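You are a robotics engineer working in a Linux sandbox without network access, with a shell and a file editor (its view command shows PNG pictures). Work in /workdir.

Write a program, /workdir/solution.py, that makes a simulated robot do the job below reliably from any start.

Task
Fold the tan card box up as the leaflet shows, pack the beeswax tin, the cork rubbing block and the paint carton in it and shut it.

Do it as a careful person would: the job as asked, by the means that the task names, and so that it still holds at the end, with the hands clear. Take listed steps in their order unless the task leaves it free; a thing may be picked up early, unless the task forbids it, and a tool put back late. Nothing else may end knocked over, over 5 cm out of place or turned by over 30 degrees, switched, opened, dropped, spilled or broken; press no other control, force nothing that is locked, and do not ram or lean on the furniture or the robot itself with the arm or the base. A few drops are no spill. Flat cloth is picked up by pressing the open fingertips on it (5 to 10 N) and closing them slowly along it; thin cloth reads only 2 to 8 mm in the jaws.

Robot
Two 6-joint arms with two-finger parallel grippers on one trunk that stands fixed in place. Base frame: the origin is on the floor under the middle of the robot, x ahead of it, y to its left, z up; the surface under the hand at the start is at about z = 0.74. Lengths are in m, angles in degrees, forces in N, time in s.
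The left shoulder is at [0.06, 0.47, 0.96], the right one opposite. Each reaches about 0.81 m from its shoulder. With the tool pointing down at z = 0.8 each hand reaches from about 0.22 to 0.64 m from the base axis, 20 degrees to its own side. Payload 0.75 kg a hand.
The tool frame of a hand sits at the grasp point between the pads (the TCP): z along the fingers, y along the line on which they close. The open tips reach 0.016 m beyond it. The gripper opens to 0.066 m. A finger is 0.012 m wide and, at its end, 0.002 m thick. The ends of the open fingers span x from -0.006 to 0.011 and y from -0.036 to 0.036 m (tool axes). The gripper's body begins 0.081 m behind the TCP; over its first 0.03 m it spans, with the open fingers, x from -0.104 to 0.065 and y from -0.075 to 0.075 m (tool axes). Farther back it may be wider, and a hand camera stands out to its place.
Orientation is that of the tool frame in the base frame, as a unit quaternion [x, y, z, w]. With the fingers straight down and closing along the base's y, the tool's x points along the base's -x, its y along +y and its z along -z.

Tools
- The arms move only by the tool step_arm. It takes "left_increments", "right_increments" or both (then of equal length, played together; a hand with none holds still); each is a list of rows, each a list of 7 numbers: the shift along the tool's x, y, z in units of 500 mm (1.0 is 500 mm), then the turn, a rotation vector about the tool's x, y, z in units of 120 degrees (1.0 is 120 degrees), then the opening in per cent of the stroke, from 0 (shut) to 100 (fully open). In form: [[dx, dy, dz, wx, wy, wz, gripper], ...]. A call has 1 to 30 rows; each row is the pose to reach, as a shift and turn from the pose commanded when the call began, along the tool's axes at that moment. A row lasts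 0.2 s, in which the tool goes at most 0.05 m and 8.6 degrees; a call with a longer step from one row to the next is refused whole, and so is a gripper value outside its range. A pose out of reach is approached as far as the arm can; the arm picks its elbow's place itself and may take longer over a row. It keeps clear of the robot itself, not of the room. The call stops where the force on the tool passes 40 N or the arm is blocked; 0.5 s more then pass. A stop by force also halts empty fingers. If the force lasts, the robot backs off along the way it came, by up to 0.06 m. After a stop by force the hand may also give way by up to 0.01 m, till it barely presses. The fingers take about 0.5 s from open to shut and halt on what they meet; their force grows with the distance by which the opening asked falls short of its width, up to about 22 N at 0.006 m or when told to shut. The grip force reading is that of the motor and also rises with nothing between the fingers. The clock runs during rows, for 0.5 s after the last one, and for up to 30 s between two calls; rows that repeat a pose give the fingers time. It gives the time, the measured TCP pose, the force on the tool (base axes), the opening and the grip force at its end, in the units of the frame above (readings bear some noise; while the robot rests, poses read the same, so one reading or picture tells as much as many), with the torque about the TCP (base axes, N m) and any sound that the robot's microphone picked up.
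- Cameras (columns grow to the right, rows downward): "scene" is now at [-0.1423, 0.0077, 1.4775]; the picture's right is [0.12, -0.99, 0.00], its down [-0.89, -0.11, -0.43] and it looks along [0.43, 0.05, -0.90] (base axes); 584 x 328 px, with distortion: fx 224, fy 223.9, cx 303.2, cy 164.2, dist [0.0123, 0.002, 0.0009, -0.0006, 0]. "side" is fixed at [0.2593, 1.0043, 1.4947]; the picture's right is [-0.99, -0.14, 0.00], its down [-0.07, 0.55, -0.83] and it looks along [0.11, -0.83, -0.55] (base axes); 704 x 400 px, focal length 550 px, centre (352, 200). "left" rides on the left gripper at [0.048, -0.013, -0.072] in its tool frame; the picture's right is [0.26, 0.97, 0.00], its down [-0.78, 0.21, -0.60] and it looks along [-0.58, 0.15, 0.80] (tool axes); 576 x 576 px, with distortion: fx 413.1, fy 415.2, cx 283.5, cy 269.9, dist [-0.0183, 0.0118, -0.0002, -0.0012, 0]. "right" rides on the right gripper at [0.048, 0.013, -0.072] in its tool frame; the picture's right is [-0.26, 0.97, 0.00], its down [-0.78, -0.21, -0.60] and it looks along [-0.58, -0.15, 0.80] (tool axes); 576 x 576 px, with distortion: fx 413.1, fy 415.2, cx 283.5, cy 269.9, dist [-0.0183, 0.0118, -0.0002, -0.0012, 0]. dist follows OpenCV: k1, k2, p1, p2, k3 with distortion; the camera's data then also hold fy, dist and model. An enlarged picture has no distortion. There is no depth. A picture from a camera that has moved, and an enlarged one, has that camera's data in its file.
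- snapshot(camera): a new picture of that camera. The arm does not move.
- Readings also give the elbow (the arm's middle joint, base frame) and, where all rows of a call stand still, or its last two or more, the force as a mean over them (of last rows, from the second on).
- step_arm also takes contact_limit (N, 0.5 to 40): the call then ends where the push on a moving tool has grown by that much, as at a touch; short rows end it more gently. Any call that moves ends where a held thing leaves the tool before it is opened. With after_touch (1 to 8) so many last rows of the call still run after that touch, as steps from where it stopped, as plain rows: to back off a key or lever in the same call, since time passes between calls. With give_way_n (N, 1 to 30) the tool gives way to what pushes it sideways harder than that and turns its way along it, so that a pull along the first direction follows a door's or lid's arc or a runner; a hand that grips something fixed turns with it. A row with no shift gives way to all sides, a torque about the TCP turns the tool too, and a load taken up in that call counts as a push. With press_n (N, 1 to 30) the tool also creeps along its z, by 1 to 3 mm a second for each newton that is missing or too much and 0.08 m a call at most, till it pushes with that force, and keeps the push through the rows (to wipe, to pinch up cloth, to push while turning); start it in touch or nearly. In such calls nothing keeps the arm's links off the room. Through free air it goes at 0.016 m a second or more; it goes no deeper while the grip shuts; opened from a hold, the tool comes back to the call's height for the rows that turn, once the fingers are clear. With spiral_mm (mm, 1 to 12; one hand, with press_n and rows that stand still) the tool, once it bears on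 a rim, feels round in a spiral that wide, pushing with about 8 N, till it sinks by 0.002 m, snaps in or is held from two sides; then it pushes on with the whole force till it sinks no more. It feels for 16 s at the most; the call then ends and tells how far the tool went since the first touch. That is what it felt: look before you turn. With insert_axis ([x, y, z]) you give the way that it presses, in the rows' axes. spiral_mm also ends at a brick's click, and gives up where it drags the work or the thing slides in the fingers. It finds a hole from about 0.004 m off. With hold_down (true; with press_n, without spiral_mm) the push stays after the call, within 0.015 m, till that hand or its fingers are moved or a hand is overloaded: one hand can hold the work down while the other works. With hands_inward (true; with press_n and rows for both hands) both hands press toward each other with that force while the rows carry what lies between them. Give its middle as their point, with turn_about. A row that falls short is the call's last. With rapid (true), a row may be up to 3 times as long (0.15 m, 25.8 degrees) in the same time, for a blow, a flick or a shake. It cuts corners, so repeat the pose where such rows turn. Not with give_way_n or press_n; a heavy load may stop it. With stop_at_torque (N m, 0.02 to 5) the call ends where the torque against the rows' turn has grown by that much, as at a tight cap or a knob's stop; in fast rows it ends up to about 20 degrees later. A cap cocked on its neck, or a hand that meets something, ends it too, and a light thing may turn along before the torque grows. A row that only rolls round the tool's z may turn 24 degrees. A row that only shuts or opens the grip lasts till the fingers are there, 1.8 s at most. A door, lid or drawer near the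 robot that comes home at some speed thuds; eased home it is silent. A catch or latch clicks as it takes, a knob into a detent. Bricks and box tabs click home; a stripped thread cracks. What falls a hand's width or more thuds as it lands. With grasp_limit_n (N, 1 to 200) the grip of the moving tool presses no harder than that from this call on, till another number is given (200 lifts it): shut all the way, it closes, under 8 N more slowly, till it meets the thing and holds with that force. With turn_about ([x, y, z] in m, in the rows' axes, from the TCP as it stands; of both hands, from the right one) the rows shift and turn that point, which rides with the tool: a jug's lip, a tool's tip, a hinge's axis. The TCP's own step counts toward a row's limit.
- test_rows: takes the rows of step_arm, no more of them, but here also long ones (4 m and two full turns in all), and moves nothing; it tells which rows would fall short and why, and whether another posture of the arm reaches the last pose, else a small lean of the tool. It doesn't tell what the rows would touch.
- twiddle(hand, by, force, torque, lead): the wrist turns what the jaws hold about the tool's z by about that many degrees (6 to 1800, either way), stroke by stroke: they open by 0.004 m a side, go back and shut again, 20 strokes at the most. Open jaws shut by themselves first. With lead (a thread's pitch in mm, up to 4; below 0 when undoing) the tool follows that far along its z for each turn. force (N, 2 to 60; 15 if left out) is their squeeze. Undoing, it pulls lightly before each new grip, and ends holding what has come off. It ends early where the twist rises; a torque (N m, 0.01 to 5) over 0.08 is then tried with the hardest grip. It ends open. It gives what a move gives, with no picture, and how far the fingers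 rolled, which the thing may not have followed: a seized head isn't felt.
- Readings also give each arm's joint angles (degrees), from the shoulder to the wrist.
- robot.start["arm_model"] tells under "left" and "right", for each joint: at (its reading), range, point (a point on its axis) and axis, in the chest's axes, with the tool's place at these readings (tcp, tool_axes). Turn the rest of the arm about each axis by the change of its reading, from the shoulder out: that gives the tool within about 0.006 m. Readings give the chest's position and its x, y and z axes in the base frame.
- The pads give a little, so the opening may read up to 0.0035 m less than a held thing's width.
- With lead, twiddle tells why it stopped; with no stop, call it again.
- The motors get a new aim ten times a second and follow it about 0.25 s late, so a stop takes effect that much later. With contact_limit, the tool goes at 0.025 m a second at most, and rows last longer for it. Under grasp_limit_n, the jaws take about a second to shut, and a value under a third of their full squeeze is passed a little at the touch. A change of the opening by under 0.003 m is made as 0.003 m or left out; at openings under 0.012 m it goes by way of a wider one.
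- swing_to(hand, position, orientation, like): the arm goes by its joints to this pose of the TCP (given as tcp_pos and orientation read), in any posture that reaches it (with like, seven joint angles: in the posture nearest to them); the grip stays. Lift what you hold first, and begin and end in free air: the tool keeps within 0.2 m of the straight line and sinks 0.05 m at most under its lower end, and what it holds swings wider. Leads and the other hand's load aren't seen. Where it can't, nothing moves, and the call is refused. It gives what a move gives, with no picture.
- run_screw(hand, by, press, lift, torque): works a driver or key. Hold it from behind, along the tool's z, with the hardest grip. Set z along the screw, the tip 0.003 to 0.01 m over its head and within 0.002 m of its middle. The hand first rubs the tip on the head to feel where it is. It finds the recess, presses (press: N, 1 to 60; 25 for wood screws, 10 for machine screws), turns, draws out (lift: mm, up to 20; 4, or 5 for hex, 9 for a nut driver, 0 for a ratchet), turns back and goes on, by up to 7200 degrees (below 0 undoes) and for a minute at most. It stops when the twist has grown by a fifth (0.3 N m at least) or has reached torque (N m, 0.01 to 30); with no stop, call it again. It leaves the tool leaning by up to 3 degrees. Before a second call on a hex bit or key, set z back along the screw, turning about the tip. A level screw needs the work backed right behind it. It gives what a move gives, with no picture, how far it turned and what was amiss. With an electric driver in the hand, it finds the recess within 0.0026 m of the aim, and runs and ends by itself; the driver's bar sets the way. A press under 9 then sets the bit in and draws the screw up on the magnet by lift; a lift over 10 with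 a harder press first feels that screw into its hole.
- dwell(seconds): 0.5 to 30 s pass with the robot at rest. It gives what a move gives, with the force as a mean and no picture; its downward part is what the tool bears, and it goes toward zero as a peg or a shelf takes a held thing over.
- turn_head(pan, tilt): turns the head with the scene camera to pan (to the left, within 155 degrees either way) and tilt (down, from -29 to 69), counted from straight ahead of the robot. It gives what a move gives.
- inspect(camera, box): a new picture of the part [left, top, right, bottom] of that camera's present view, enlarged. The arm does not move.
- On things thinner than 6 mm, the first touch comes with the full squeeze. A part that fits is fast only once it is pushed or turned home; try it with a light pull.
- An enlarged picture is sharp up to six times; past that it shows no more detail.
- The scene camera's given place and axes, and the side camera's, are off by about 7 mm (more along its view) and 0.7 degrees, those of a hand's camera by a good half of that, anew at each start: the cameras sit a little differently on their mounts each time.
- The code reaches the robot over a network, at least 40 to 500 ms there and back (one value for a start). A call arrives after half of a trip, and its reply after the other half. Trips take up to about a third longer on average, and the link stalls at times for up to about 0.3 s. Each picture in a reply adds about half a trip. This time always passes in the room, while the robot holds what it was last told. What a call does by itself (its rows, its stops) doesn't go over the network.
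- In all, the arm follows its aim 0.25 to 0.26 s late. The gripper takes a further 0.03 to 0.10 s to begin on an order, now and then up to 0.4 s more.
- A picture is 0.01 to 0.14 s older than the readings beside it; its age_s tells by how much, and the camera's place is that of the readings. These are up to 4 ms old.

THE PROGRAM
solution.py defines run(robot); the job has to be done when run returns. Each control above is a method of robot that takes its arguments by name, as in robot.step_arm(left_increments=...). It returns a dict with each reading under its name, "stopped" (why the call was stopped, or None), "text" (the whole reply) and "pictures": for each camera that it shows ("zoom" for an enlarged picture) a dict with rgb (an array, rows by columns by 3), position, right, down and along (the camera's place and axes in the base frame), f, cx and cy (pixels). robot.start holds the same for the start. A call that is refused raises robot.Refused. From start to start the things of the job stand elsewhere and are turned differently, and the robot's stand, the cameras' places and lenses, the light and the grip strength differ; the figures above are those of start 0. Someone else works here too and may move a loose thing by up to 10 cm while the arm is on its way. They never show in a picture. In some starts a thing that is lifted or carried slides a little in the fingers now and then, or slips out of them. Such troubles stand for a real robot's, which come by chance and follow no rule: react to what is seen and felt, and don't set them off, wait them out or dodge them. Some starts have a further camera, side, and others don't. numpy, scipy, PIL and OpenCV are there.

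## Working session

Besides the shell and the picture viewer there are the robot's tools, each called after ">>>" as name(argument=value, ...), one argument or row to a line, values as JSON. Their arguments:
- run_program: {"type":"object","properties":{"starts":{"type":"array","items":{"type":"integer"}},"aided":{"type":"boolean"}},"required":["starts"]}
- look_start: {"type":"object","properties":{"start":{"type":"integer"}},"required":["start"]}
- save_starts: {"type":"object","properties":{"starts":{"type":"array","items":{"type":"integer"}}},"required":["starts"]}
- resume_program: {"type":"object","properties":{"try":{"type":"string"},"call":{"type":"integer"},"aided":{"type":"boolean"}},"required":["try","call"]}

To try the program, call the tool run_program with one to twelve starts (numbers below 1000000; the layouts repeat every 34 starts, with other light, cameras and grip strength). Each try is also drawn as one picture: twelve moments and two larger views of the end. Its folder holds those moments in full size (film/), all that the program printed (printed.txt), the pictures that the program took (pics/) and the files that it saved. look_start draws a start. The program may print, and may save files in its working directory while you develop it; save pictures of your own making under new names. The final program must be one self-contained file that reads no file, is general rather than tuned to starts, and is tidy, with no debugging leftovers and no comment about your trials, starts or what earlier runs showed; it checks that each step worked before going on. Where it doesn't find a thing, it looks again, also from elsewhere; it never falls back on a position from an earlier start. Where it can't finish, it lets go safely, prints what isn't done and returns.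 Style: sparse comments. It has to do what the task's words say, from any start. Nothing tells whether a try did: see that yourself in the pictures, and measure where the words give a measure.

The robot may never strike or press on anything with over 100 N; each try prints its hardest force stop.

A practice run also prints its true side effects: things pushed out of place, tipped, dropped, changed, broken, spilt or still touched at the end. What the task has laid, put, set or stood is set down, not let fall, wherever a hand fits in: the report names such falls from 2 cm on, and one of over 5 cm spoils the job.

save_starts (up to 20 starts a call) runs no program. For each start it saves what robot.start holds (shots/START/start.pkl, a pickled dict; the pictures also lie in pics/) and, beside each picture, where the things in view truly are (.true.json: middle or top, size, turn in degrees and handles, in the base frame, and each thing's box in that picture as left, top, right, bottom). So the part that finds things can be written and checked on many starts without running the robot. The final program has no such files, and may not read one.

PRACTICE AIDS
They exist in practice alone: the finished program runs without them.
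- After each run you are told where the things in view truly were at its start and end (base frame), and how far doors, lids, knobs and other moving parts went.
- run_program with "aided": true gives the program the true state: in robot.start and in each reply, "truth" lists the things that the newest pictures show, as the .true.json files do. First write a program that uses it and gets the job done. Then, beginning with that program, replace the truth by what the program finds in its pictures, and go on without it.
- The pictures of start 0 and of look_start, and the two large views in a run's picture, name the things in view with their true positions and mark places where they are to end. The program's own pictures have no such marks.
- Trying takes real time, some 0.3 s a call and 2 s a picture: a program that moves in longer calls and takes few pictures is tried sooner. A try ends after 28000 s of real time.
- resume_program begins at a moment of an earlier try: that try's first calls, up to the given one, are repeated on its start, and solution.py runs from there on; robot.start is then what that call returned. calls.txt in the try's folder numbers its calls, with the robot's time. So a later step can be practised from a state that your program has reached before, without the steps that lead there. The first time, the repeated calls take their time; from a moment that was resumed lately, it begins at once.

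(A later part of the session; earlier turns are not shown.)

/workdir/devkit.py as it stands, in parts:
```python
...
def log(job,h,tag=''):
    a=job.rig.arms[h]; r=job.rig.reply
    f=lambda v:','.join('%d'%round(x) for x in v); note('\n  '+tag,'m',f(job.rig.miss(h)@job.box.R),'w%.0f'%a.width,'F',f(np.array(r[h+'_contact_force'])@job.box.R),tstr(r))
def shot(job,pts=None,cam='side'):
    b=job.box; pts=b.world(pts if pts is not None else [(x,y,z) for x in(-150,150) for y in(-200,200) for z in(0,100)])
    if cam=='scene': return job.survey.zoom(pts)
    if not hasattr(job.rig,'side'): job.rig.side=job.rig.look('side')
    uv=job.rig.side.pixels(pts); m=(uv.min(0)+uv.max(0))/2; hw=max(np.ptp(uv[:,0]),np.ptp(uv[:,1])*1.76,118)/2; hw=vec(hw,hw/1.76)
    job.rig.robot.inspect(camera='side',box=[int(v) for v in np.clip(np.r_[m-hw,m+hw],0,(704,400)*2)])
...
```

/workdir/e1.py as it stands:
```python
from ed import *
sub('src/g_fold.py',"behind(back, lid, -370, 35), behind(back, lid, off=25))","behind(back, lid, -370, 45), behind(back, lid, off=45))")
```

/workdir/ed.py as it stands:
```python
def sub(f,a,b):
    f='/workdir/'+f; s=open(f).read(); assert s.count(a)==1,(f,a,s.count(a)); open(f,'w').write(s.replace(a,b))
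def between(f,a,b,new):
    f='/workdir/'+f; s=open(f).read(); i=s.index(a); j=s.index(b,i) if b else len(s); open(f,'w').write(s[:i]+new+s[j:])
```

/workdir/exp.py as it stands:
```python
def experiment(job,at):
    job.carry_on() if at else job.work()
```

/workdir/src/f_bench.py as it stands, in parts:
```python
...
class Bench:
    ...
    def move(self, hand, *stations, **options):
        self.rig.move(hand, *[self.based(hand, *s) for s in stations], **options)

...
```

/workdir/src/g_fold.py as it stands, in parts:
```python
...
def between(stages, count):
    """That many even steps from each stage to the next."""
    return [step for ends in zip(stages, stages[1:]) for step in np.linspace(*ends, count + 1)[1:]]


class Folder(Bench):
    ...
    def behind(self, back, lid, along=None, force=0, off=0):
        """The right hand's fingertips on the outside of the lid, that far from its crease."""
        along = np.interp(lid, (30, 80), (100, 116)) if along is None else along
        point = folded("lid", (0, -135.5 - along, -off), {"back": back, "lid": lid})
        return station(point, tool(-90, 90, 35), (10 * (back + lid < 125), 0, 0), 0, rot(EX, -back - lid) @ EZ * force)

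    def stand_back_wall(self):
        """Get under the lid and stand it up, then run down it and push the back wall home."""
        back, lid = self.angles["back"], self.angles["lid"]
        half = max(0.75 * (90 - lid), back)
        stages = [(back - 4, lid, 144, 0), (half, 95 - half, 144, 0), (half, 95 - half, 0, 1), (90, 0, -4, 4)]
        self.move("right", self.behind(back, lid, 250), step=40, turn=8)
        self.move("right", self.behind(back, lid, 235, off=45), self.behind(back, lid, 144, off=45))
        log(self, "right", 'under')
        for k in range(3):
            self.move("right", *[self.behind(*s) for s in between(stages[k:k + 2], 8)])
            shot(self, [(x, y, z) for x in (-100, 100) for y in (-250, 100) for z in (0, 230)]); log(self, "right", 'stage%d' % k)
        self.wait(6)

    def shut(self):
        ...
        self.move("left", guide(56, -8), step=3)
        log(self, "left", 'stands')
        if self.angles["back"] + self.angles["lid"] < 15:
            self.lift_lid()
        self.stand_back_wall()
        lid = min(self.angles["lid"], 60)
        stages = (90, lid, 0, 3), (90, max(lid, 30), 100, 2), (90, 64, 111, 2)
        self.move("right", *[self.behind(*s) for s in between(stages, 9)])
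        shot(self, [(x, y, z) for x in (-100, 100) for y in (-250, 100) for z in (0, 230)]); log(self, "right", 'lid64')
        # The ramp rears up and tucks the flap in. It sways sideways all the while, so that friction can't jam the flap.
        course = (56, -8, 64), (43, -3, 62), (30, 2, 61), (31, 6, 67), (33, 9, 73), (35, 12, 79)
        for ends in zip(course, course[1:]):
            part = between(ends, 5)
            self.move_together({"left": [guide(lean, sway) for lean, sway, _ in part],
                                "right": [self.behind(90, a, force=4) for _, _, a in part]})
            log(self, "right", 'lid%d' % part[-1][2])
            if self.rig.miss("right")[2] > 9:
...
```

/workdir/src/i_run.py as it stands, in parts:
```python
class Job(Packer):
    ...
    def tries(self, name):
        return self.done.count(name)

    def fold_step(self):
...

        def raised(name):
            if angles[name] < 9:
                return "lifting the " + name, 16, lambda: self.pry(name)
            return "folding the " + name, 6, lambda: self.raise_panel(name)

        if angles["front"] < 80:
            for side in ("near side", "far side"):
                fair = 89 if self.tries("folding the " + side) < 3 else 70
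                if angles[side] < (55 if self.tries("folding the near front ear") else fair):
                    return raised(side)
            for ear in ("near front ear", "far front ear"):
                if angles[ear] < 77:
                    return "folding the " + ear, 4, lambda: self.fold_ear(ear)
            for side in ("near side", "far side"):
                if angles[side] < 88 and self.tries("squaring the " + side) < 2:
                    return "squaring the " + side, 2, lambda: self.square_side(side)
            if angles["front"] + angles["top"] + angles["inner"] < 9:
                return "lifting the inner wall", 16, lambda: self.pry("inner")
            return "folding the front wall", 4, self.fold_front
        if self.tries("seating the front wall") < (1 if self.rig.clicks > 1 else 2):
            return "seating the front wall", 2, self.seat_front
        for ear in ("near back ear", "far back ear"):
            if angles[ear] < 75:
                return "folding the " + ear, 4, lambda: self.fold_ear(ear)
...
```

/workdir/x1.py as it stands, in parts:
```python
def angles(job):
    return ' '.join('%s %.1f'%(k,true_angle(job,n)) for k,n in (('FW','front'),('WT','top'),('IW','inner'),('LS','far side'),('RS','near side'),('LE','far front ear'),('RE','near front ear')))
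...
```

```bash
cd /workdir; cat src/f_bench.py src/h_pack.py
```

```text
def other(hand):
    return HANDS[hand == "left"]


def station(point, R, grip=(5, 0, 0), gap=None, force=None):
    """The pose that puts the tool's point `grip` on `point`."""
    return np.asarray(point, float) - R @ np.asarray(grip, float), R, gap, force


class Bench:
    """What is known of the box, and the moves and looks that all steps share."""

    def __init__(self, robot):
        self.rig = Rig(robot)
        self.survey = Survey(self.rig)
        self.box = None
        self.angles = dict.fromkeys(CREASES, 0)
        self.doubts = []
        self.holders = set()
        self.offset = {hand: np.zeros(3) for hand in HANDS}

    def park(self, *hands):
        rig, rests = self.rig, {hand: (vec(320, SIDE[hand] * 400, 970), tool(-SIDE[hand] * 40)) for hand in hands}
        for hand in self.holders & set(hands):
            self.rise(hand, 20)
        self.holders -= set(hands)
        tips = {hand: rig.arms[hand].goal[0] for hand in hands}
        try:
            rig.play({hand: rig.path(hand, (np.maximum(tip, (-np.inf, -np.inf, TABLE + 130)),), rests[hand], step=40, turn=8)
                      for hand, tip in tips.items() if np.linalg.norm(tip - rests[hand][0]) > 1})
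        except Failed:
            self.withdraw()
            rig.adrift.update(hands)
        for hand in hands:
            if hand in rig.adrift or np.linalg.norm(rig.miss(hand)) > 5:
                note('(swing %s %s)' % (hand, rig.miss(hand)))
                rig.swing(hand, *rests[hand])

    def withdraw(self):
        """After a mishap: let go, and back away along the fingers."""
        self.rig.carrying, self.holders = False, set()
        for hand, arm in self.rig.arms.items():
            for _ in range(3):
                tip, R = arm.goal = arm.pose()
                if tip[2] > TABLE + 215:
                    break
                try:
                    self.rig.move(hand, (tip, R, min(arm.width + 14, STROKE)), (tip,), (tip - 25 * R[:, 2],),
                                  (tip - 25 * R[:, 2] + 40 * EZ,), grasp_limit_n=200)
                    break
                except Failed:
                    continue

    def calibrate(self):
        for _ in range(3):
            guess = self.survey.find_blank()
            views = [self.survey.blank_view(guess)]
            for hand in HANDS:
                self.tour(hand, guess, views)
                self.park(hand)
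            if self.survey.still_there(guess):
                self.box = self.survey.adjust(views, guess)
                said(self, self.box, 1)
                if all(sum(view.camera == hand for view in views) >= 3 for hand in HANDS):
                    return
            self.survey.forget()
        raise Failed("the cameras could not be matched on the blank")

    def tour(self, hand, box, views):
        """Pictures of the blank from a hand in several postures."""
        side, edges = SIDE[hand], box.edges(self.survey.blank)
        for x, y, z, look, point, lean in ((-40, 110, 190, -50, 0, 0), (-50, 60, 120, 25, -90, 25),
                                           (30, 150, 110, -130, -150, 25), (0, 120, 90, -85, -90, 10),
                                           (-10, 30, 130, 80, -60, 40), (-70, 40, 100, -20, 0, 20)):
            tip = vec(min(box.x, 340) + x, side * (y + max(side * box.y - 20, -40)), TABLE + z)
            self.rig.move(hand, (tip, tool(side * look, side * point, lean), STROKE), step=40, turn=8)
            view = self.survey.hand_view(hand)
            first = views[-1].camera != hand
            turns = [(0, 0, 0)] + first * [(0.05, 0, 0), (-0.05, 0, 0), (0, 0.05, 0), (0, -0.05, 0)]
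            pose, count = max((view.align(edges, (50, 30, 20, 12, 8, 5, 3), t) for t in turns), key=lambda r: r[1])
            note(count)
            if count > 70:
                view.pose = pose
                views.append(view)
                self.survey.note_hue(view, box, {})
                if first:
                    self.survey.adjust(views, box)

    def based(self, hand, tip, R=None, gap=None, force=None):
        """A station of the box frame, in the base frame."""
        turn = self.box.R
        return (None if tip is None else self.box.world(tip) - self.offset[hand], None if R is None else turn @ R,
                gap, None if force is None else turn @ force)

    def move(self, hand, *stations, **options):
        self.rig.move(hand, *[self.based(hand, *s) for s in stations], **options)

    def move_together(self, stations, **options):
        self.rig.play({hand: self.rig.path(hand, *[self.based(hand, *s) for s in stations[hand]], **options)
                       for hand in stations})

    def spot(self, hand, grip=(0, 0, 0)):
        """Where a point of the tool is in the box frame."""
        p, R = self.rig.arms[hand].pose()
        return self.box.local(p + R @ np.asarray(grip, float) + self.offset[hand])

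    def wait(self, seconds):
        self.rig.take(self.rig.robot.dwell(seconds=seconds))

    def relocate(self, skip=()):
        """Find the box anew with the head camera, leaving these panels out of account."""
        survey, before = self.survey, self.box
        extent = np.vstack(slabs({}) + slabs(self.angles))
        view = survey.zoom(self.box.world(extent))
        box, share = survey.track(view, self.box, self.angles, skip)
        if share < 0.7:
            wide = survey.table_view()
            found, fit = survey.track(wide, survey.search(wide, self.angles, self.box), self.angles, skip)
            if fit > share + 0.05 and found.apart(box) > 6:
                view = survey.zoom(found.world(extent))
                box, share = survey.track(view, found, self.angles, skip)
        record(self, view, self.angles)
        said(self, box, share)
        if share < 0.3:
            raise Failed("the box isn't seen")
        self.box = box
        return view, box.apart(before)

    def recheck(self, within=15):
        if self.relocate()[1] > within:
            raise Failed("the box has moved")

    def doubt(self, name, choices):
        """Have the next review decide among these angles of a crease, or sets of angles from it outward."""
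        self.doubts.append((name, [c if isinstance(c, dict) else {name: c} for c in choices]))

    def review(self):
        """With the hands out of the way: where is the box, and what has the last step done to it?"""
        self.park(*HANDS)
        view, _ = self.relocate([panel for name, _ in self.doubts for panel in carried_by(name)])
        for name, choices in self.doubts:
            self.angles.update(view.best_fold(self.box, self.angles, name, choices))
        judged(self)
        self.doubts = []
        self.box = self.survey.track(view, self.box, self.angles, reaches=(5, 3, 2))[0]

    def sight(self, hand, skip=()):
        """Correct the hand's place by what its camera shows of the box."""
        view, tip = self.survey.hand_view(hand), self.rig.arms[hand].pose()[0]
        (p0, R0), edges = view.pose, self.box.edges(view.silhouette(self.box, self.angles, skip))
        (p, R), count = view.align(edges, (30, 20, 12, 8, 5, 3), spread=(4, 0.012))
        shift = p + R @ R0.T @ (tip - p0) - tip
        sighted(self, hand, view, edges, (p, R), count, shift)
        if count > 20 and np.linalg.norm(shift) < 12:
            self.offset[hand][:2] = shift[:2]
        else:
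            self.recheck(6)

    def descend(self, hand, goal, height, aside=(0, 0, 0), skip=None, pause=0.3):
        """Come to rest over a station, then go down to it. With `skip` the hand's camera corrects it on the way."""
        tip, R, gap, _ = goal
        self.move(hand, (tip + max(height, 95 - tip[2]) * EZ + aside, R, gap), step=40, turn=8)
        self.move(hand, (tip + height * EZ + aside,), (tip + pause * (height * EZ + aside),), step=20)
        self.expect_free(hand)
        if skip is not None:
            self.sight(hand, skip)
        for stop in [tip + 0.5 * height * EZ] * (pause > 0.5) + [tip]:
            self.move(hand, (stop,), step=10)
            self.expect_free(hand)
        self.rig.settle(hand)

    def expect_free(self, hand):
        if self.rig.miss(hand)[2] > 8:
            raise Failed("something is in the %s hand's way" % hand)

    def rise(self, hand, height=70):
        tip = self.spot(hand)
        self.move(hand, (tip + 5 * EZ,), (tip + height * EZ,))

    def holding(self, hand, y):
        return vec(0, y, CARD), tool(90 * SIDE[hand], -90 * SIDE[hand], 33)

    def hold(self, hand, push=(0, 0, 0), y=None, force=19):
        """Press the box on the table with the open fingertips, ready for a push that is to come."""
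        point, R = self.holding(hand, {"left": 12, "right": -40}[hand] if y is None else y)
        self.move(hand, (point + 90 * EZ, R, 45), step=40, turn=8)
        self.move(hand, (point + 7 * EZ,), step=15)
        self.move(hand, (point - EZ, None, None, -force * EZ), step=3)
        self.holders.add(hand)
        self.move(hand, (self.spot(hand) - 2 * EZ, None, None, -force * EZ - push))

    def drag(self, place):
        """Slide the box to a place. It takes both hands, far apart, to turn it as well."""
        front, flap = max(self.angles[name] for name in ("front", "inner")), self.angles["flap"]
        choices = {"left": (110, 60, 12, -40)[2 * (front > 5):], "right": (-250, -200, -162, -110, -60)[2 * (flap > 5):]}
        spots = {}
        for hand in HANDS:
            for y in choices[hand]:
                point, R = self.holding(hand, y)
                if all(self.rig.arms[hand].reaches(p.world(point), p.R @ R) for p in (self.box, place)):
                    spots.setdefault(hand, y)
        if len(spots) == 2 and spots["left"] - spots["right"] < 160:
            del spots["left"]
        if not spots:
            raise Failed("the box is out of reach")
        for hand, y in spots.items():
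            self.hold(hand, y=y, force=14)
        self.recheck()
        move = vec(place.x - self.box.x, place.y - self.box.y, place.yaw - self.box.yaw)
        way = [self.box.moved(*m) for m in np.linspace(0 * move, move, 3 + int(self.box.apart(place) / 12))]
        paths = {}
        for hand in spots:
            tip, R = self.rig.arms[hand].pose()
            point, R = self.box.local(tip) - EZ, self.box.R.T @ R
            force = 14 * (0.45 * unit(place.world(point) - tip) - EZ)
            paths[hand] = [(p.world(point), p.R @ R, 45, force) for p in way + way[-1:]]
        self.rig.play(paths)
        self.box = place


FIRST_PLACE, FOLDING_PLACE, PACKING_PLACE = Place(394, 45, 0), Place(379, 45, 0), Place(315, 5, 0)
GRIP = 16
UPRIGHT = [(0, 0)]
LEANS = sorted(product((0, 14, 26, 36, 45), (0, 7)), key=lambda lean: lean[0] + 6 * lean[1])
ITEM_AREA = (210, -450), (730, 480)
# Where the hands need the table beside the blank: ranges of X and Y in the box frame.
ELBOW_ROOM = (((140, 172), (30, 105)), ((125, 160), (-280, -195)), ((-40, 40), (188, 350)), ((-40, 40), (-385, -337)))


class Packer(Folder):
    def __init__(self, robot):
        super().__init__(robot)
        self.items = [Item("paint carton", 75, 42, (-0.3, 0.58), (34, 26)),
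                      Item("cork rubbing block", 70, 40, (0.66, 0.94), (34, -33), rough=True),
                      Item("beeswax tin", 53, 53, (1.07, 1.6), (-44, 0))]
        self.plan = self.foreign = None

    def find_items(self):
        """Look for the items, and chart what else is on the table."""
        for pan, tilt in ((None, None), (20, 45), (-20, 60)):
            if pan is not None:
                self.survey.aim_head(pan, tilt)
            view = self.survey.table_view()
            self.survey.note_hue(view, self.box, self.angles)
            for item in self.items:
                if pan is None or item.place is None:
                    item.place = self.survey.find_item(view, item, *ITEM_AREA)
                    spotted(self, view, item)
            if pan is None:
                first = view
            if all(item.place or item.stowed for item in self.items):
                break
        if view is not first:
            self.survey.aim_head()
        known = first.cover(self.box, slabs(self.angles))
        for item in self.items:
            if item.place:
                known |= first.cover(item.place, [item.solid])
        self.plan = plan = Plan(first, (150, -520), (780, 520), 3)
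        strange = ~colour_masks(plan.rgb)[1] & (first.sample(cv2.dilate(known, np.ones((9, 9))), plan.uv, 0, 0) == 0)
        self.foreign = cv2.morphologyEx(np.float32(strange), cv2.MORPH_OPEN, np.ones((3, 3)))

    def relief(self, without):
        """Heights over the table. What stands at its back is taken to be tall."""
        x = self.plan.points[..., 0]
        heights = np.float32(np.where(x < DECK[0], 90, self.foreign * np.where(x > 600, 300, 45)))
        solids = [self.box.world(slab) for slab in slabs(self.angles)]
        solids += [item.place.world(item.solid + CARD * EZ) for item in self.items if item.place and item is not without]
        for solid in sorted(solids, key=lambda s: s[:, 2].max()):
            self.plan.paint(heights, solid, solid[:, 2].max() - TABLE)
        return heights

    def fits(self, hand, heights, tip, R, gap):
        """Whether a hand reaches a pose of the base frame and touches nothing there."""
        arm, points = self.rig.arms[hand], tip + hull(gap) @ R.T
        tall = self.plan.read(cv2.dilate(heights, np.ones((3, 3))), points)
        if np.any((tall > 6) & (points[:, 2] < TABLE + tall + 4)):
            return False
        return all(arm.reaches(tip + up * EZ, R) for up in (0, 70))

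    def clasp(self, item, hand, place, look, heights, leans):
        """The most upright station at which the open fingers stand on both sides of an item."""
        aside = np.sign(np.sin(np.radians(self.rig.arms[hand].bearing(place.o) - look)))
        floor = min(self.plan.read(heights, place.o), CARD)
        for along, across in leans:
            R = rot(vec(*polar(aside, look), 0), across) @ tool(look, look, along)
            gap = min(item.width + (16 if across else 22), STROKE)
            tip = station(place.o, R)[0]
            tip[2] = TABLE + floor + (4 if along or across else 7) - (hull(gap) @ R.T)[:, 2].min()
            if self.fits(hand, heights, tip, R, gap):
                return tip, R, gap
        return None

    def grasps(self, item, place, heights, leans=UPRIGHT):
        """The ways to take an item at a place, the handiest first: hand, bearing of its camera, station."""
        options = []
        for hand, turn in product(HANDS, range(0, 360, 20 if item.round else 180)):
            arm, look = self.rig.arms[hand], (place.yaw + turn + 180) % 360 - 180
            twist = abs(look - arm.bearing(place.o))
            if twist < 115:
                options.append((arm.span(place.o) + twist, hand, look))
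        for _, hand, look in sorted(options):
            goal = self.clasp(item, hand, place, look, heights, leans)
            if goal:
                yield hand, look, goal

    def hover(self, item, hand, R):
        """Bring the hand over an item, and find the item with the hand's own camera."""
        point = item.place.o + 20 * EZ - 55 * R[:, 2] + 14 * R[:, 0]
        self.rig.move(hand, station(point + 30 * EZ, R, gap=STROKE), step=40, turn=8)
        self.rig.move(hand, station(point, R), step=12)
        view = self.survey.hand_view(hand)
        seen = self.survey.find_item(view, item, item.place.o[:2] - 90, item.place.o[:2] + 90)
        spotted(self, view, item, seen)
        turn = 0 if item.round or not seen else (seen.yaw - item.place.yaw + 90) % 180 - 90
        if not seen or np.linalg.norm(seen.o - item.place.o) > 15 or abs(turn) > 12:
            raise Failed("the %s isn't where it was" % item.name)
        return seen.o - item.place.o, turn

    def take(self, item, hand, goal):
        """Grip an item. Gives the hand's pose, as its camera has corrected it."""
        rig, (tip, R, gap) = self.rig, goal
        shift, turn = self.hover(item, hand, R)
        tip, R = tip + shift, rot(EZ, turn) @ R
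        rig.move(hand, (tip + 36 * EZ, R, gap), (tip + 24 * EZ,), step=12)
        rig.settle(hand)
        rig.move(hand, (tip,), step=8)
        self.expect_free(hand)
        rig.settle(hand, 2)
        rig.move(hand, *[(tip, R, 0)] * 6, grasp_limit_n=GRIP)
        log(self, hand, 'gripped g%.0f' % rig.arms[hand].grip)
        self.expect_held(item, hand)
        rig.carrying, item.stowed = True, False
        return tip, R

    def expect_held(self, item, hand):
        if abs(self.rig.arms[hand].width - item.width) > 7:
            raise Failed("the %s isn't in the fingers" % item.name)

    def let_go(self, item, hand, wider):
        self.rig.carrying = False
        self.expect_held(item, hand)
        tip = self.rig.arms[hand].goal[0]
        self.rig.move(hand, *[(tip, None, item.width + wider)] * 3, (tip + 70 * EZ,), step=12, grasp_limit_n=200)

    def free_ways(self, item, wanted, heights, gripped):
        """Straight ways over the table that bring an item to a wanted place, the shortest first."""
        start, outline = item.place, item.outline * (1 + 8 / item.width)
        step = 1 + CARD * (gripped or self.plan.read(heights, start.world(outline)).any())
        moves = product(range(-240, 241, 8), range(-240, 241, 8), (0, -25, 25, -50, 50) if gripped else (0,))
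        for move in sorted(moves, key=lambda m: np.hypot(m[0], m[1]) + abs(m[2])):
            end = start.moved(*move)
            if self.plan.read(heights, end.world(outline)).any() or not wanted(end):
                continue
            way = [start.moved(*m) for m in np.linspace(np.zeros(3), move, 3 + int(np.hypot(*move[:2]) / 15))]
            if all(self.plan.read(heights, place.world(outline)).max() < step for place in way[1:]):
                self.last_move = move
                yield way

    def slide(self, item, wanted):
        """Move an item over the table: with the fingertips if there is a way for that, else gripped."""
        heights = self.relief(item)
        for way in islice(self.free_ways(item, wanted, heights, False), 250):
            for towing in self.towings(item, item.place, way[-1].o - way[0].o, heights):
                note('slide', item.name, towing[0], self.last_move, towing[1])
                return self.tow(item, *towing)
        grasps = list(self.grasps(item, item.place, heights, LEANS))
        for way in islice(self.free_ways(item, wanted, heights, True), 300 if grasps else 0):
            for hand, look, goal in grasps:
                stops = [self.clasp(item, hand, p, look + p.yaw - item.place.yaw, heights, LEANS) for p in way]
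                if all(stops):
                    note('slide', item.name, hand, self.last_move, [np.degrees(np.arccos(-s[1][2, 2])).round().item() for s in (goal, stops[-1])], goal[2])
                    return self.skim(item, hand, goal, stops)
        raise Failed("there is no free way for the %s" % item.name)

    def stretched(self, hand, wrist, point):
        """Fingertips on a point, leaning so that the wrist stays about that far from the shoulder."""
        arm = self.rig.arms[hand]
        lean = np.degrees(np.arcsin(np.clip((arm.span(point) - wrist) / 200, 0.15, 0.76)))
        return station(point, tool(arm.bearing(point), arm.bearing(point), lean), (8, 0, 0))[:2]

    def stroke(self, item, place, hand, shift):
        """Where the fingertips begin and end, and how hard they press. They go on top of a smooth thing.
        A rough one would stick, so they push it away from the shoulder or hook it in by its far edge."""
        way = unit(shift)
        if not item.rough:
            top = place.o + (item.HEIGHT - 2) * EZ
            return top - 5 * way, top + shift - 2 * way, 7
        outward = way @ (*polar(1, self.rig.arms[hand].bearing(place.o)), 0)
        if abs(outward) < 0.7:
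            return None
        outline = place.world(item.outline) - place.o
        edge = place.o + np.min(outline[np.abs(outline @ np.cross(way, EZ)) < 16] @ way) * way
        height, press = (9, 0) if outward > 0 else (6, 4)
        return edge + height * EZ - 14 * way, edge + height * EZ + shift - 4 * way, press

    def towings(self, item, place, shift, heights):
        """The strokes by which a hand can shift an item from a place."""
        for hand, wrist in product(sorted(HANDS, key=lambda h: self.rig.arms[h].span(place.o + shift / 2)), (560, 505)):
            stroke = self.stroke(item, place, hand, shift)
            if stroke and all(self.fits(hand, heights, *self.stretched(hand, wrist, p), 16)
                              for p in np.linspace(*stroke[:2], 4)):
                yield hand, wrist, *stroke

    def tow(self, item, hand, wrist, start, end, press):
        rig, way = self.rig, unit(end - start)
        shift = self.hover(item, hand, self.stretched(hand, wrist, item.place.o)[1])[0]
        points = np.linspace(start, end, 2 + int((end - start) @ way / 10)) + shift
        tip, R = self.stretched(hand, wrist, points[0])
        over = vec(*tip[:2], TABLE + item.HEIGHT + 8)
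        rig.move(hand, (over + 18 * EZ, R, 16), (over,), step=12)
        rig.settle(hand, 2)
        rig.move(hand, *[(tip, R, None, -press * EZ)] * 2, step=3)
        log(self, hand, 'pressed')
        rig.move(hand, *[(*self.stretched(hand, wrist, p), None, press * (0.7 * way - EZ)) for p in points])
        log(self, hand, 'dragged')
        tip = rig.arms[hand].pose()[0]
        rig.move(hand, (tip,), (tip + 8 * EZ - 4 * way * item.rough,), (tip + 70 * EZ,), step=14)

    def skim(self, item, hand, goal, stops):
        """The item skims the table and turns between the pads as the hand changes its lean."""
        self.take(item, hand, goal)
        self.rig.move(hand, *[(tip + 4 * EZ, R) for tip, R, _ in stops], (stops[-1][0],), (None,), step=12, turn=4,
                      grasp_limit_n=7)
        log(self, hand, 'skimmed')
        self.let_go(item, hand, 14)

    def folding_place(self):
        """The near side can only be taken well away from the robot's body."""
        return FIRST_PLACE if self.angles["near side"] < 50 else FOLDING_PLACE

    def work_zone(self, margin):
        zone, place = np.zeros(self.foreign.shape, np.float32), self.folding_place()
        for flat, now in zip(slabs({}), slabs(self.angles)):
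            self.plan.paint(zone, np.vstack([place.world(flat), self.box.world(now)]), 1)
        zone = cv2.dilate(zone, np.ones((3, 3)))
        for xs, ys in ELBOW_ROOM:
            self.plan.paint(zone, FOLDING_PLACE.world(list(product(xs, ys, (0,)))), 1)
        return cv2.dilate(zone, np.ones((2 * margin // 3 + 1,) * 2))

    def in_the_way(self):
        zone = self.work_zone(0)
        return [item for item in self.items if item.place and self.plan.read(zone, item.place.world(item.outline)).any()]

    def put_aside(self, item):
        """Out of the work's way, to a place from which it can be fetched again."""
        zone, heights = self.work_zone(6), cv2.dilate(self.relief(item), np.ones((5, 5)))

        def parked(place):
            if self.plan.read(zone, place.world(item.outline)).any():
                return False
            shifts = [vec(*polar(-20, arm.bearing(place.o)), 0) for arm in self.rig.arms.values()]
            return (any(any(self.towings(item, place, shift, heights)) for shift in shifts)
                    or any(self.grasps(item, place, heights, LEANS)))

        self.slide(item, parked)

    def bring_near(self, item):
        heights = cv2.dilate(self.relief(item), np.ones((7, 7)))

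        def handy(place):
            near = min(arm.span(place.o) for arm in self.rig.arms.values()) < 555
            return near and any(self.grasps(item, place, heights))

        self.slide(item, handy)

    def inside(self, item):
        x, y, _ = self.box.local(item.place.world(item.outline)).T
        return np.abs(x).max() < 82 and -82 < y.min() and y.max() < 68

    def slot_for(self, item, hand):
        """The item's own slot, or the free spot nearest to it: a station of the box frame."""
        heights = self.relief(item)
        spots = product(range(-48, 49, 4), range(-44, 37, 4), (0, 90 if hand == "right" else -90))
        for x, y, look in sorted([(*item.slot, 0), *spots], key=lambda s: np.hypot(*np.subtract(s[:2], item.slot)) + abs(s[2])):
            outline = Place(x, y, look).world(item.outline * (1 + 6 / item.width)) - TABLE * EZ
            goal = station((x, y, 9), tool(look), gap=item.width + 8)
            if (np.abs(outline[:, 0]).max() < 81 and np.abs(outline[:, 1] + 3).max() < 70
                    and self.plan.read(heights, self.box.world(outline)).max() < 10
                    and self.fits(hand, heights * (heights < 30), *self.based(hand, *goal)[:3])
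                    and self.rig.arms[hand].reaches(self.box.world(goal[0]), self.box.R @ goal[1])):
                return goal
        raise Failed("there is no room in the box for the %s" % item.name)

    def pack(self, item, hand, goal):
        rig = self.rig
        self.offset[hand][:] = 0
        slot, upright, _, _ = self.slot_for(item, hand)
        tip, R = self.take(item, hand, goal)
        rig.move(hand, (tip + 10 * EZ,), (tip + 66 * EZ,), (tip + 66 * EZ,), step=15)
        self.move(hand, (slot + 64 * EZ, upright), step=30)
        log(self, hand, 'over')
        self.expect_held(item, hand)
        try:
            self.recheck(8)
        except Failed:
            rig.move(hand, (tip + 66 * EZ, R), (tip + 66 * EZ,), (tip + 15 * EZ,), (tip,), (tip,), step=15)
            raise
        self.move(hand, (slot + 50 * EZ,))
        rig.settle(hand)
        self.move(hand, (slot + 12 * EZ,), step=10)
        self.move(hand, (slot,), (slot,), step=4)
        log(self, hand, 'down')
        self.expect_free(hand)
        self.let_go(item, hand, 8)
        item.stowed = True
```

```bash
cd /workdir; python3 - <<'E'
from ed import *
g='src/g_fold.py'
sub(g,"""        for k in range(3):
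            self.move("right", *[self.behind(*s) for s in between(stages[k:k + 2], 8)])
            shot(self, [(x, y, z) for x in (-100, 100) for y in (-250, 100) for z in (0, 230)]); log(self, "right", 'stage%d' % k)
""","""        self.move("right", *[self.behind(*s) for s in between(stages, 8)])
        log(self, "right", 'stood')
""")
sub(g,"""        shot(self, [(x, y, z) for x in (-100, 100) for y in (-250, 100) for z in (0, 230)]); log(self, "right", 'lid64')""","""        log(self, "right", 'lid64')""")
r='src/i_run.py'
sub(r,"fair = 89 if","fair = 86 if")
sub(r,"""                if angles[side] < 88 and self.tries("squaring the " + side) < 2:
                    return "squaring the " + side, 2,""","""                if angles[side] < (87, 84, 0)[self.tries("squaring the " + side)]:
                    return "squaring the " + side, 2,""")
E
python3 build.py exp.py; grep -n "shot(" src/*.py; cat dryall.sh; cat q.sh; time bash dryall.sh 2>&1 | tail -40
```

```text
src/d_rig.py:141:        return View(self.robot.snapshot(camera=camera)["pictures"][camera], camera)
echo ${@:-$(seq 0 33)} | tr " " "\n" | xargs -P2 -I{} python3 dry.py {} -f 2>&1 | sed 's/paint carton/PC/g;s/cork rubbing block/CB/g;s/beeswax tin/BT/g;s/fetching the //g;s/packing the /P /g;s/moving aside the /A /g;s/Trouble in [^|]*there is no free way for the/NOWAY/g;s/slide [A-Z]* //g;s/left/l/g;s/right/r/g;s/  */ /g' | sed 's#\.0##g;s#, #,#g' | cut -c1-230
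#!/bin/bash
# compact log
d=$(ls -d /workdir/runs/${1:-0}* | tail -1); echo $d
grep -v '^$' $d/printed.txt | tr '\n' '~' | sed 's/~ */ /g;s/>> /\n/g' | sed -E 's/ F -?[0-9]+,-?[0-9]+,-?[0-9]+//g;s/land w[^;]*; //;s/shut w([0-9.]+) [^;]*;//;s/ the / /g;s/  +/ /g;s/-{20,}//;s/(pain|cork|bees) \([^)]*\) 0\.9[0-9] e\[[^]]*\] //g;s/box=[-0-9,]+ //g;s/paint carton/PC/g;s/cork rubbing block/CB/g;s/beeswax tin/BT/g' | cut -c1-${2:-260}
0 ing l [-0. 0. -0.]) (swing r [-0. -0. -0.]) | A PC l (8,24,0) 560 | A CB r (16,0,0) 560 | A BT l (96,0,0) 560 | P PC l [34. 26.] | BT l (-72,40,0) 505 | P BT l [-44. 0.] | CB r (-96,-56,0) 560 | P CB r [ 34. -33.] | E
1 ing l [-0. 0. -0.]) (swing r [-0. -0. -0.]) | A CB l (40,0,0) 560 | P PC l [34. 26.] | BT r (-48,-32,0) 560 | P BT r [-44. 0.] | CB l (-72,160,0) 560 | P CB l [ 34. -33.] | E
2 ing l [-0. 0. -0.]) (swing r [-0. -0. -0.]) | A PC l (48,24,0) 560 | P PC l [34. 26.] | BT r (-64,-32,0) 560 | P BT r [-44. 0.] | CB l (-88,88,0) 560 | P CB l [ 34. -33.] | E
3 ing l [ 0. 0. -0.]) (swing r [-0. -0. -0.]) | A PC l (24,0,0) 560 | A BT r (32,0,0) 560 | P BT r [-44. 0.] | CB r (-80,-48,0) 560 | P CB r [ 34. -33.] | PC l (-88,80,0) 560 | P PC l [34. 26.] | E
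5 ing l [-0. 0. -0.]) (swing r [-0. -0. -0.]) | A CB l (32,0,0) 560 | A BT r (24,0,0) 560 | BT r (-48,-48,0) 505 | P BT r [-44. 0.] | PC l (-64,24,0) 505 | P PC l [34. 26.] | CB l (-80,72,0) 505 | P CB l [ 34. -33.] | E
4 ing l [-0. 0. -0.]) (swing r [-0. -0. -0.]) | A PC l (-24,144,0) 505 | A CB r (56,0,-25) [37,45] 56 | P PC l [34. 26.] | BT r (-48,-48,0) 505 | P BT r [-44. 0.] | CB r (-104,-112,0) [45,0] 56 | P CB r [ 34. -33.] | E
6 ing l [-0. 0. -0.]) (swing r [-0. -0. -0.]) | A PC l (16,24,0) 560 | A CB l (32,-96,0) 505 | A BT r (16,0,0) 505 | P PC l [34. 26.] | BT r (-56,-32,0) 505 | P BT r [-44. 0.] | CB l (-80,112,0) 505 | P CB l [ 34. -33.] | E
7 ing l [-0. 0. -0.]) (swing r [-0. -0. -0.]) | P BT r [-44. 0.] | CB r (-96,-48,0) 560 | P CB r [ 34. -33.] | PC l (-88,80,0) 560 | P PC l [34. 26.] | E
8 ing l [-0. 0. -0.]) (swing r [-0. -0. -0.]) | A PC l (24,24,0) 560 | A CB l (40,0,0) 560 | A BT r (40,0,0) 560 | P PC l [34. 26.] | CB l (-80,32,0) 560 | P CB l [ 34. -33.] | BT r (-96,-96,0) 560 | P BT r [-44. 0.] | E
9 ing l [-0. 0. -0.]) (swing r [-0. -0. -0.]) | P PC l [34. 26.] | BT r (-48,-24,0) 560 | P BT r [-44. 0.] | CB l (-48,48,0) 560 | P CB l [ 34. -33.] | E
10 ing l [-0. 0. -0.]) (swing r [-0. -0. -0.]) | A CB l (88,16,0) 560 | CB l (-32,24,0) 505 | P CB l [ 34. -33.] | BT l (-40,16,0) 560 | P BT l [-44. 0.] | PC l (-96,104,0) 560 | P PC l [34. 26.] | E
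11 ing l [-0. 0. -0.]) (swing r [-0. -0. -0.]) | A PC l (48,40,0) 560 | P BT r [-44. 0.] | P PC l [34. 26.] | CB l (-64,56,0) 560 | P CB l [ 34. -33.] | E
12 ing l [-0. 0. -0.]) (swing r [-0. -0. -0.]) | A PC l (40,0,0) 560 | A CB l (16,0,0) 560 | BT r (-56,-48,0) 560 | P BT r [-44. 0.] | PC l (-72,64,0) 560 | P PC l [34. 26.] | CB l (-112,104,0) [45,0] 56 | P CB l [ 34. -33.] | E
13 ing l [-0. 0. 0.]) (swing r [-0. -0. -0.]) | A PC l (16,0,0) 560 | A CB l (40,0,0) 560 | P PC l [34. 26.] | BT l (-40,16,0) 505 | P BT l [-44. 0.] | CB l (-16,232,0) 560 | P CB l [ 34. -33.] | E
14 ing l [-0. 0. -0.]) (swing r [-0. -0. -0.]) | A PC l (40,48,0) 560 | A CB l (48,0,0) 560 | P PC l [34. 26.] | CB l (-80,56,0) 560 | P CB l [ 34. -33.] | BT r (-96,-64,0) 560 | P BT r [-44. 0.] | E
15 ing l [-0. 0. -0.]) (swing r [-0. -0. -0.]) | A PC l (32,-72,0) 560 | A CB l (-8,24,0) 560 | A BT r (8,-8,0) 505 | P CB l [ 34. -33.] | BT r (-64,-32,0) 505 | P BT r [-44. 0.] | PC r (-104,-96,0) 505 | P PC r [34. 26.] | E
16 ing l [-0. 0. -0.]) (swing r [-0. -0. -0.]) | A PC l (24,0,0) 560 | A CB r (32,16,0) 560 | P BT r [-44. 0.] | CB r (-48,-48,0) 505 | P CB r [ 34. -33.] | PC l (-72,64,0) 560 | P PC l [34. 26.] | E
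17 ing l [-0. 0. -0.]) (swing r [-0. -0. -0.]) | A CB r (64,0,0) 560 | A BT l (24,0,0) 505 | P PC l [34. 26.] | BT l (-72,64,0) 505 | P BT l [-44. 0.] | CB r (-104,-96,0) 560 | P CB r [ 34. -33.] | E
19 ing l [-0. 0. -0.]) (swing r [-0. -0. -0.]) | A PC l (56,-32,0) 560 | P BT r [-44. 0.] | CB r (-80,-48,0) 560 | P CB r [ 34. -33.] | PC l (-88,88,0) 560 | P PC l [34. 26.] | E
18 ing l [-0. 0. -0.]) (swing r [-0. -0. -0.]) | A PC l (48,0,0) 560 | A CB r (16,-24,0) [0,0] 62 | A BT r (32,0,0) 560 | P CB r [ 34. -33.] | BT r (-64,-64,0) 560 | P BT r [-44. 0.] | PC l (-80,56,0) 560 | P PC l [34. 26.] | E
21 ing l [-0. 0. -0.]) (swing r [-0. -0. -0.]) | A PC l (24,32,0) 505 | A CB r (88,0,0) 560 | P BT l [-44. 0.] | PC l (-40,16,0) 505 | P PC l [34. 26.] | CB r (-48,-16,0) 505 | P CB r [ 34. -33.] | E
20 ing l [ 0. 0. -0.]) (swing r [-0. -0. -0.]) | A PC l (16,48,0) 560 | A CB r (40,0,0) 560 | P PC l [34. 26.] | CB r (-40,-16,0) [26,0] 62 | P CB r [ 34. -33.] | BT l (-104,96,0) 560 | P BT l [-44. 0.] | E
22 ing l [-0. 0. -0.]) (swing r [-0. -0. -0.]) | A CB l (72,-32,0) 560 | A BT r (8,16,0) 505 | BT r (-40,-40,0) 560 | P BT r [-44. 0.] | PC l (-56,48,0) 505 | P PC l [34. 26.] | CB r (-88,-88,0) 560 | P CB r [ 34. -33.] | E
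23 ing l [-0. 0. -0.]) (swing r [-0. -0. -0.]) | A PC l (16,0,0) 560 | A CB r (40,0,0) 560 | A BT r (48,0,0) 505 | BT r (-40,-16,0) 505 | P BT r [-44. 0.] | PC l (-40,40,0) 560 | P PC l [34. 26.] | CB r (-104,-72,0) 560 | P CB r [
24 ing l [-0. 0. -0.]) (swing r [-0. -0. -0.]) | A PC l (16,0,0) 560 | P BT r [-44. 0.] | CB r (-96,-48,0) 560 | P CB r [ 34. -33.] | PC l (-96,56,0) 560 | P PC l [34. 26.] | E
25 ing l [-0. 0. -0.]) (swing r [-0. -0. -0.]) | A PC l (104,56,0) 560 | A BT l (16,0,0) 560 | PC l (-40,16,0) 560 | P PC l [34. 26.] | CB r (-72,-48,0) 560 | P CB r [ 34. -33.] | BT l (-96,88,0) 560 | P BT l [-44. 0.] | E
26 ing l [-0. 0. -0.]) (swing r [-0. -0. -0.]) | A PC l (24,32,0) 560 | A CB l (72,0,0) 560 | BT r (-40,-32,0) 560 | P BT r [-44. 0.] | PC l (-48,24,0) 560 | P PC l [34. 26.] | CB l (-56,152,0) 560 | P CB l [ 34. -33.] | E
27 ing l [-0. 0. -0.]) (swing r [-0. -0. -0.]) | A PC l (64,72,0) 560 | A CB l (64,0,0) 505 | A BT r (16,0,0) 560 | P PC l [34. 26.] | BT r (-48,-16,0) 560 | P BT r [-44. 0.] | CB l (-56,72,0) 505 | P CB l [ 34. -33.] | E
29 ing l [-0. 0. -0.]) (swing r [-0. -0. -0.]) | A PC l (136,64,0) 505 | P BT r [-44. 0.] | PC l (-32,24,0) 505 | P PC l [34. 26.] | CB r (-56,-24,0) 505 | P CB r [ 34. -33.] | E
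30 ing l [-0. 0. -0.]) (swing r [-0. -0. -0.]) | A PC l (24,32,0) 560 | A CB l (-224,176,0) 505 | A BT r (48,0,0) 505 | P CB l [ 34. -33.] | P PC l [34. 26.] | BT r (-96,-96,0) 505 | P BT r [-44. 0.] | E
31 ing l [-0. 0. -0.]) (swing r [-0. -0. -0.]) | A BT r (16,0,0) 560 | P PC l [34. 26.] | CB l (-40,16,0) 505 | P CB l [ 34. -33.] | BT r (-56,-24,0) 560 | P BT r [-44. 0.] | E
32 ing l [-0. 0. -0.]) (swing r [-0. -0. -0.]) | A BT r (24,24,0) 560 | BT r (-40,-40,0) 560 | P BT r [-44. 0.] | PC l (-48,32,0) 560 | P PC l [34. 26.] | CB l (-112,64,0) 560 | P CB l [ 34. -33.] | E
33 ing l [-0. 0. -0.]) (swing r [-0. -0. -0.]) | A PC l (32,8,0) 560 | PC l (-32,32,0) 560 | P PC l [34. 26.] | BT r (-88,-48,0) 505 | P BT r [-44. 0.] | CB l (-160,8,0) 560 | P CB l [ 34. -33.] | E
28 ing l [-0. 0. -0.]) (swing r [-0. -0. -0.]) | A PC l (32,0,0) 505 | A CB NOWAY CB | A CB NOWAY CB | A CB NOWAY CB | A CB NOWAY CB | A CB NOWAY CB | A BT r (72,0,0) [14,45] 66 | BT r (-48,8,0) [45,26] 66 | P BT r [-44. 0.] | CB 
real	3m6.098s
user	4m38.433s
sys	0m1.946s
```

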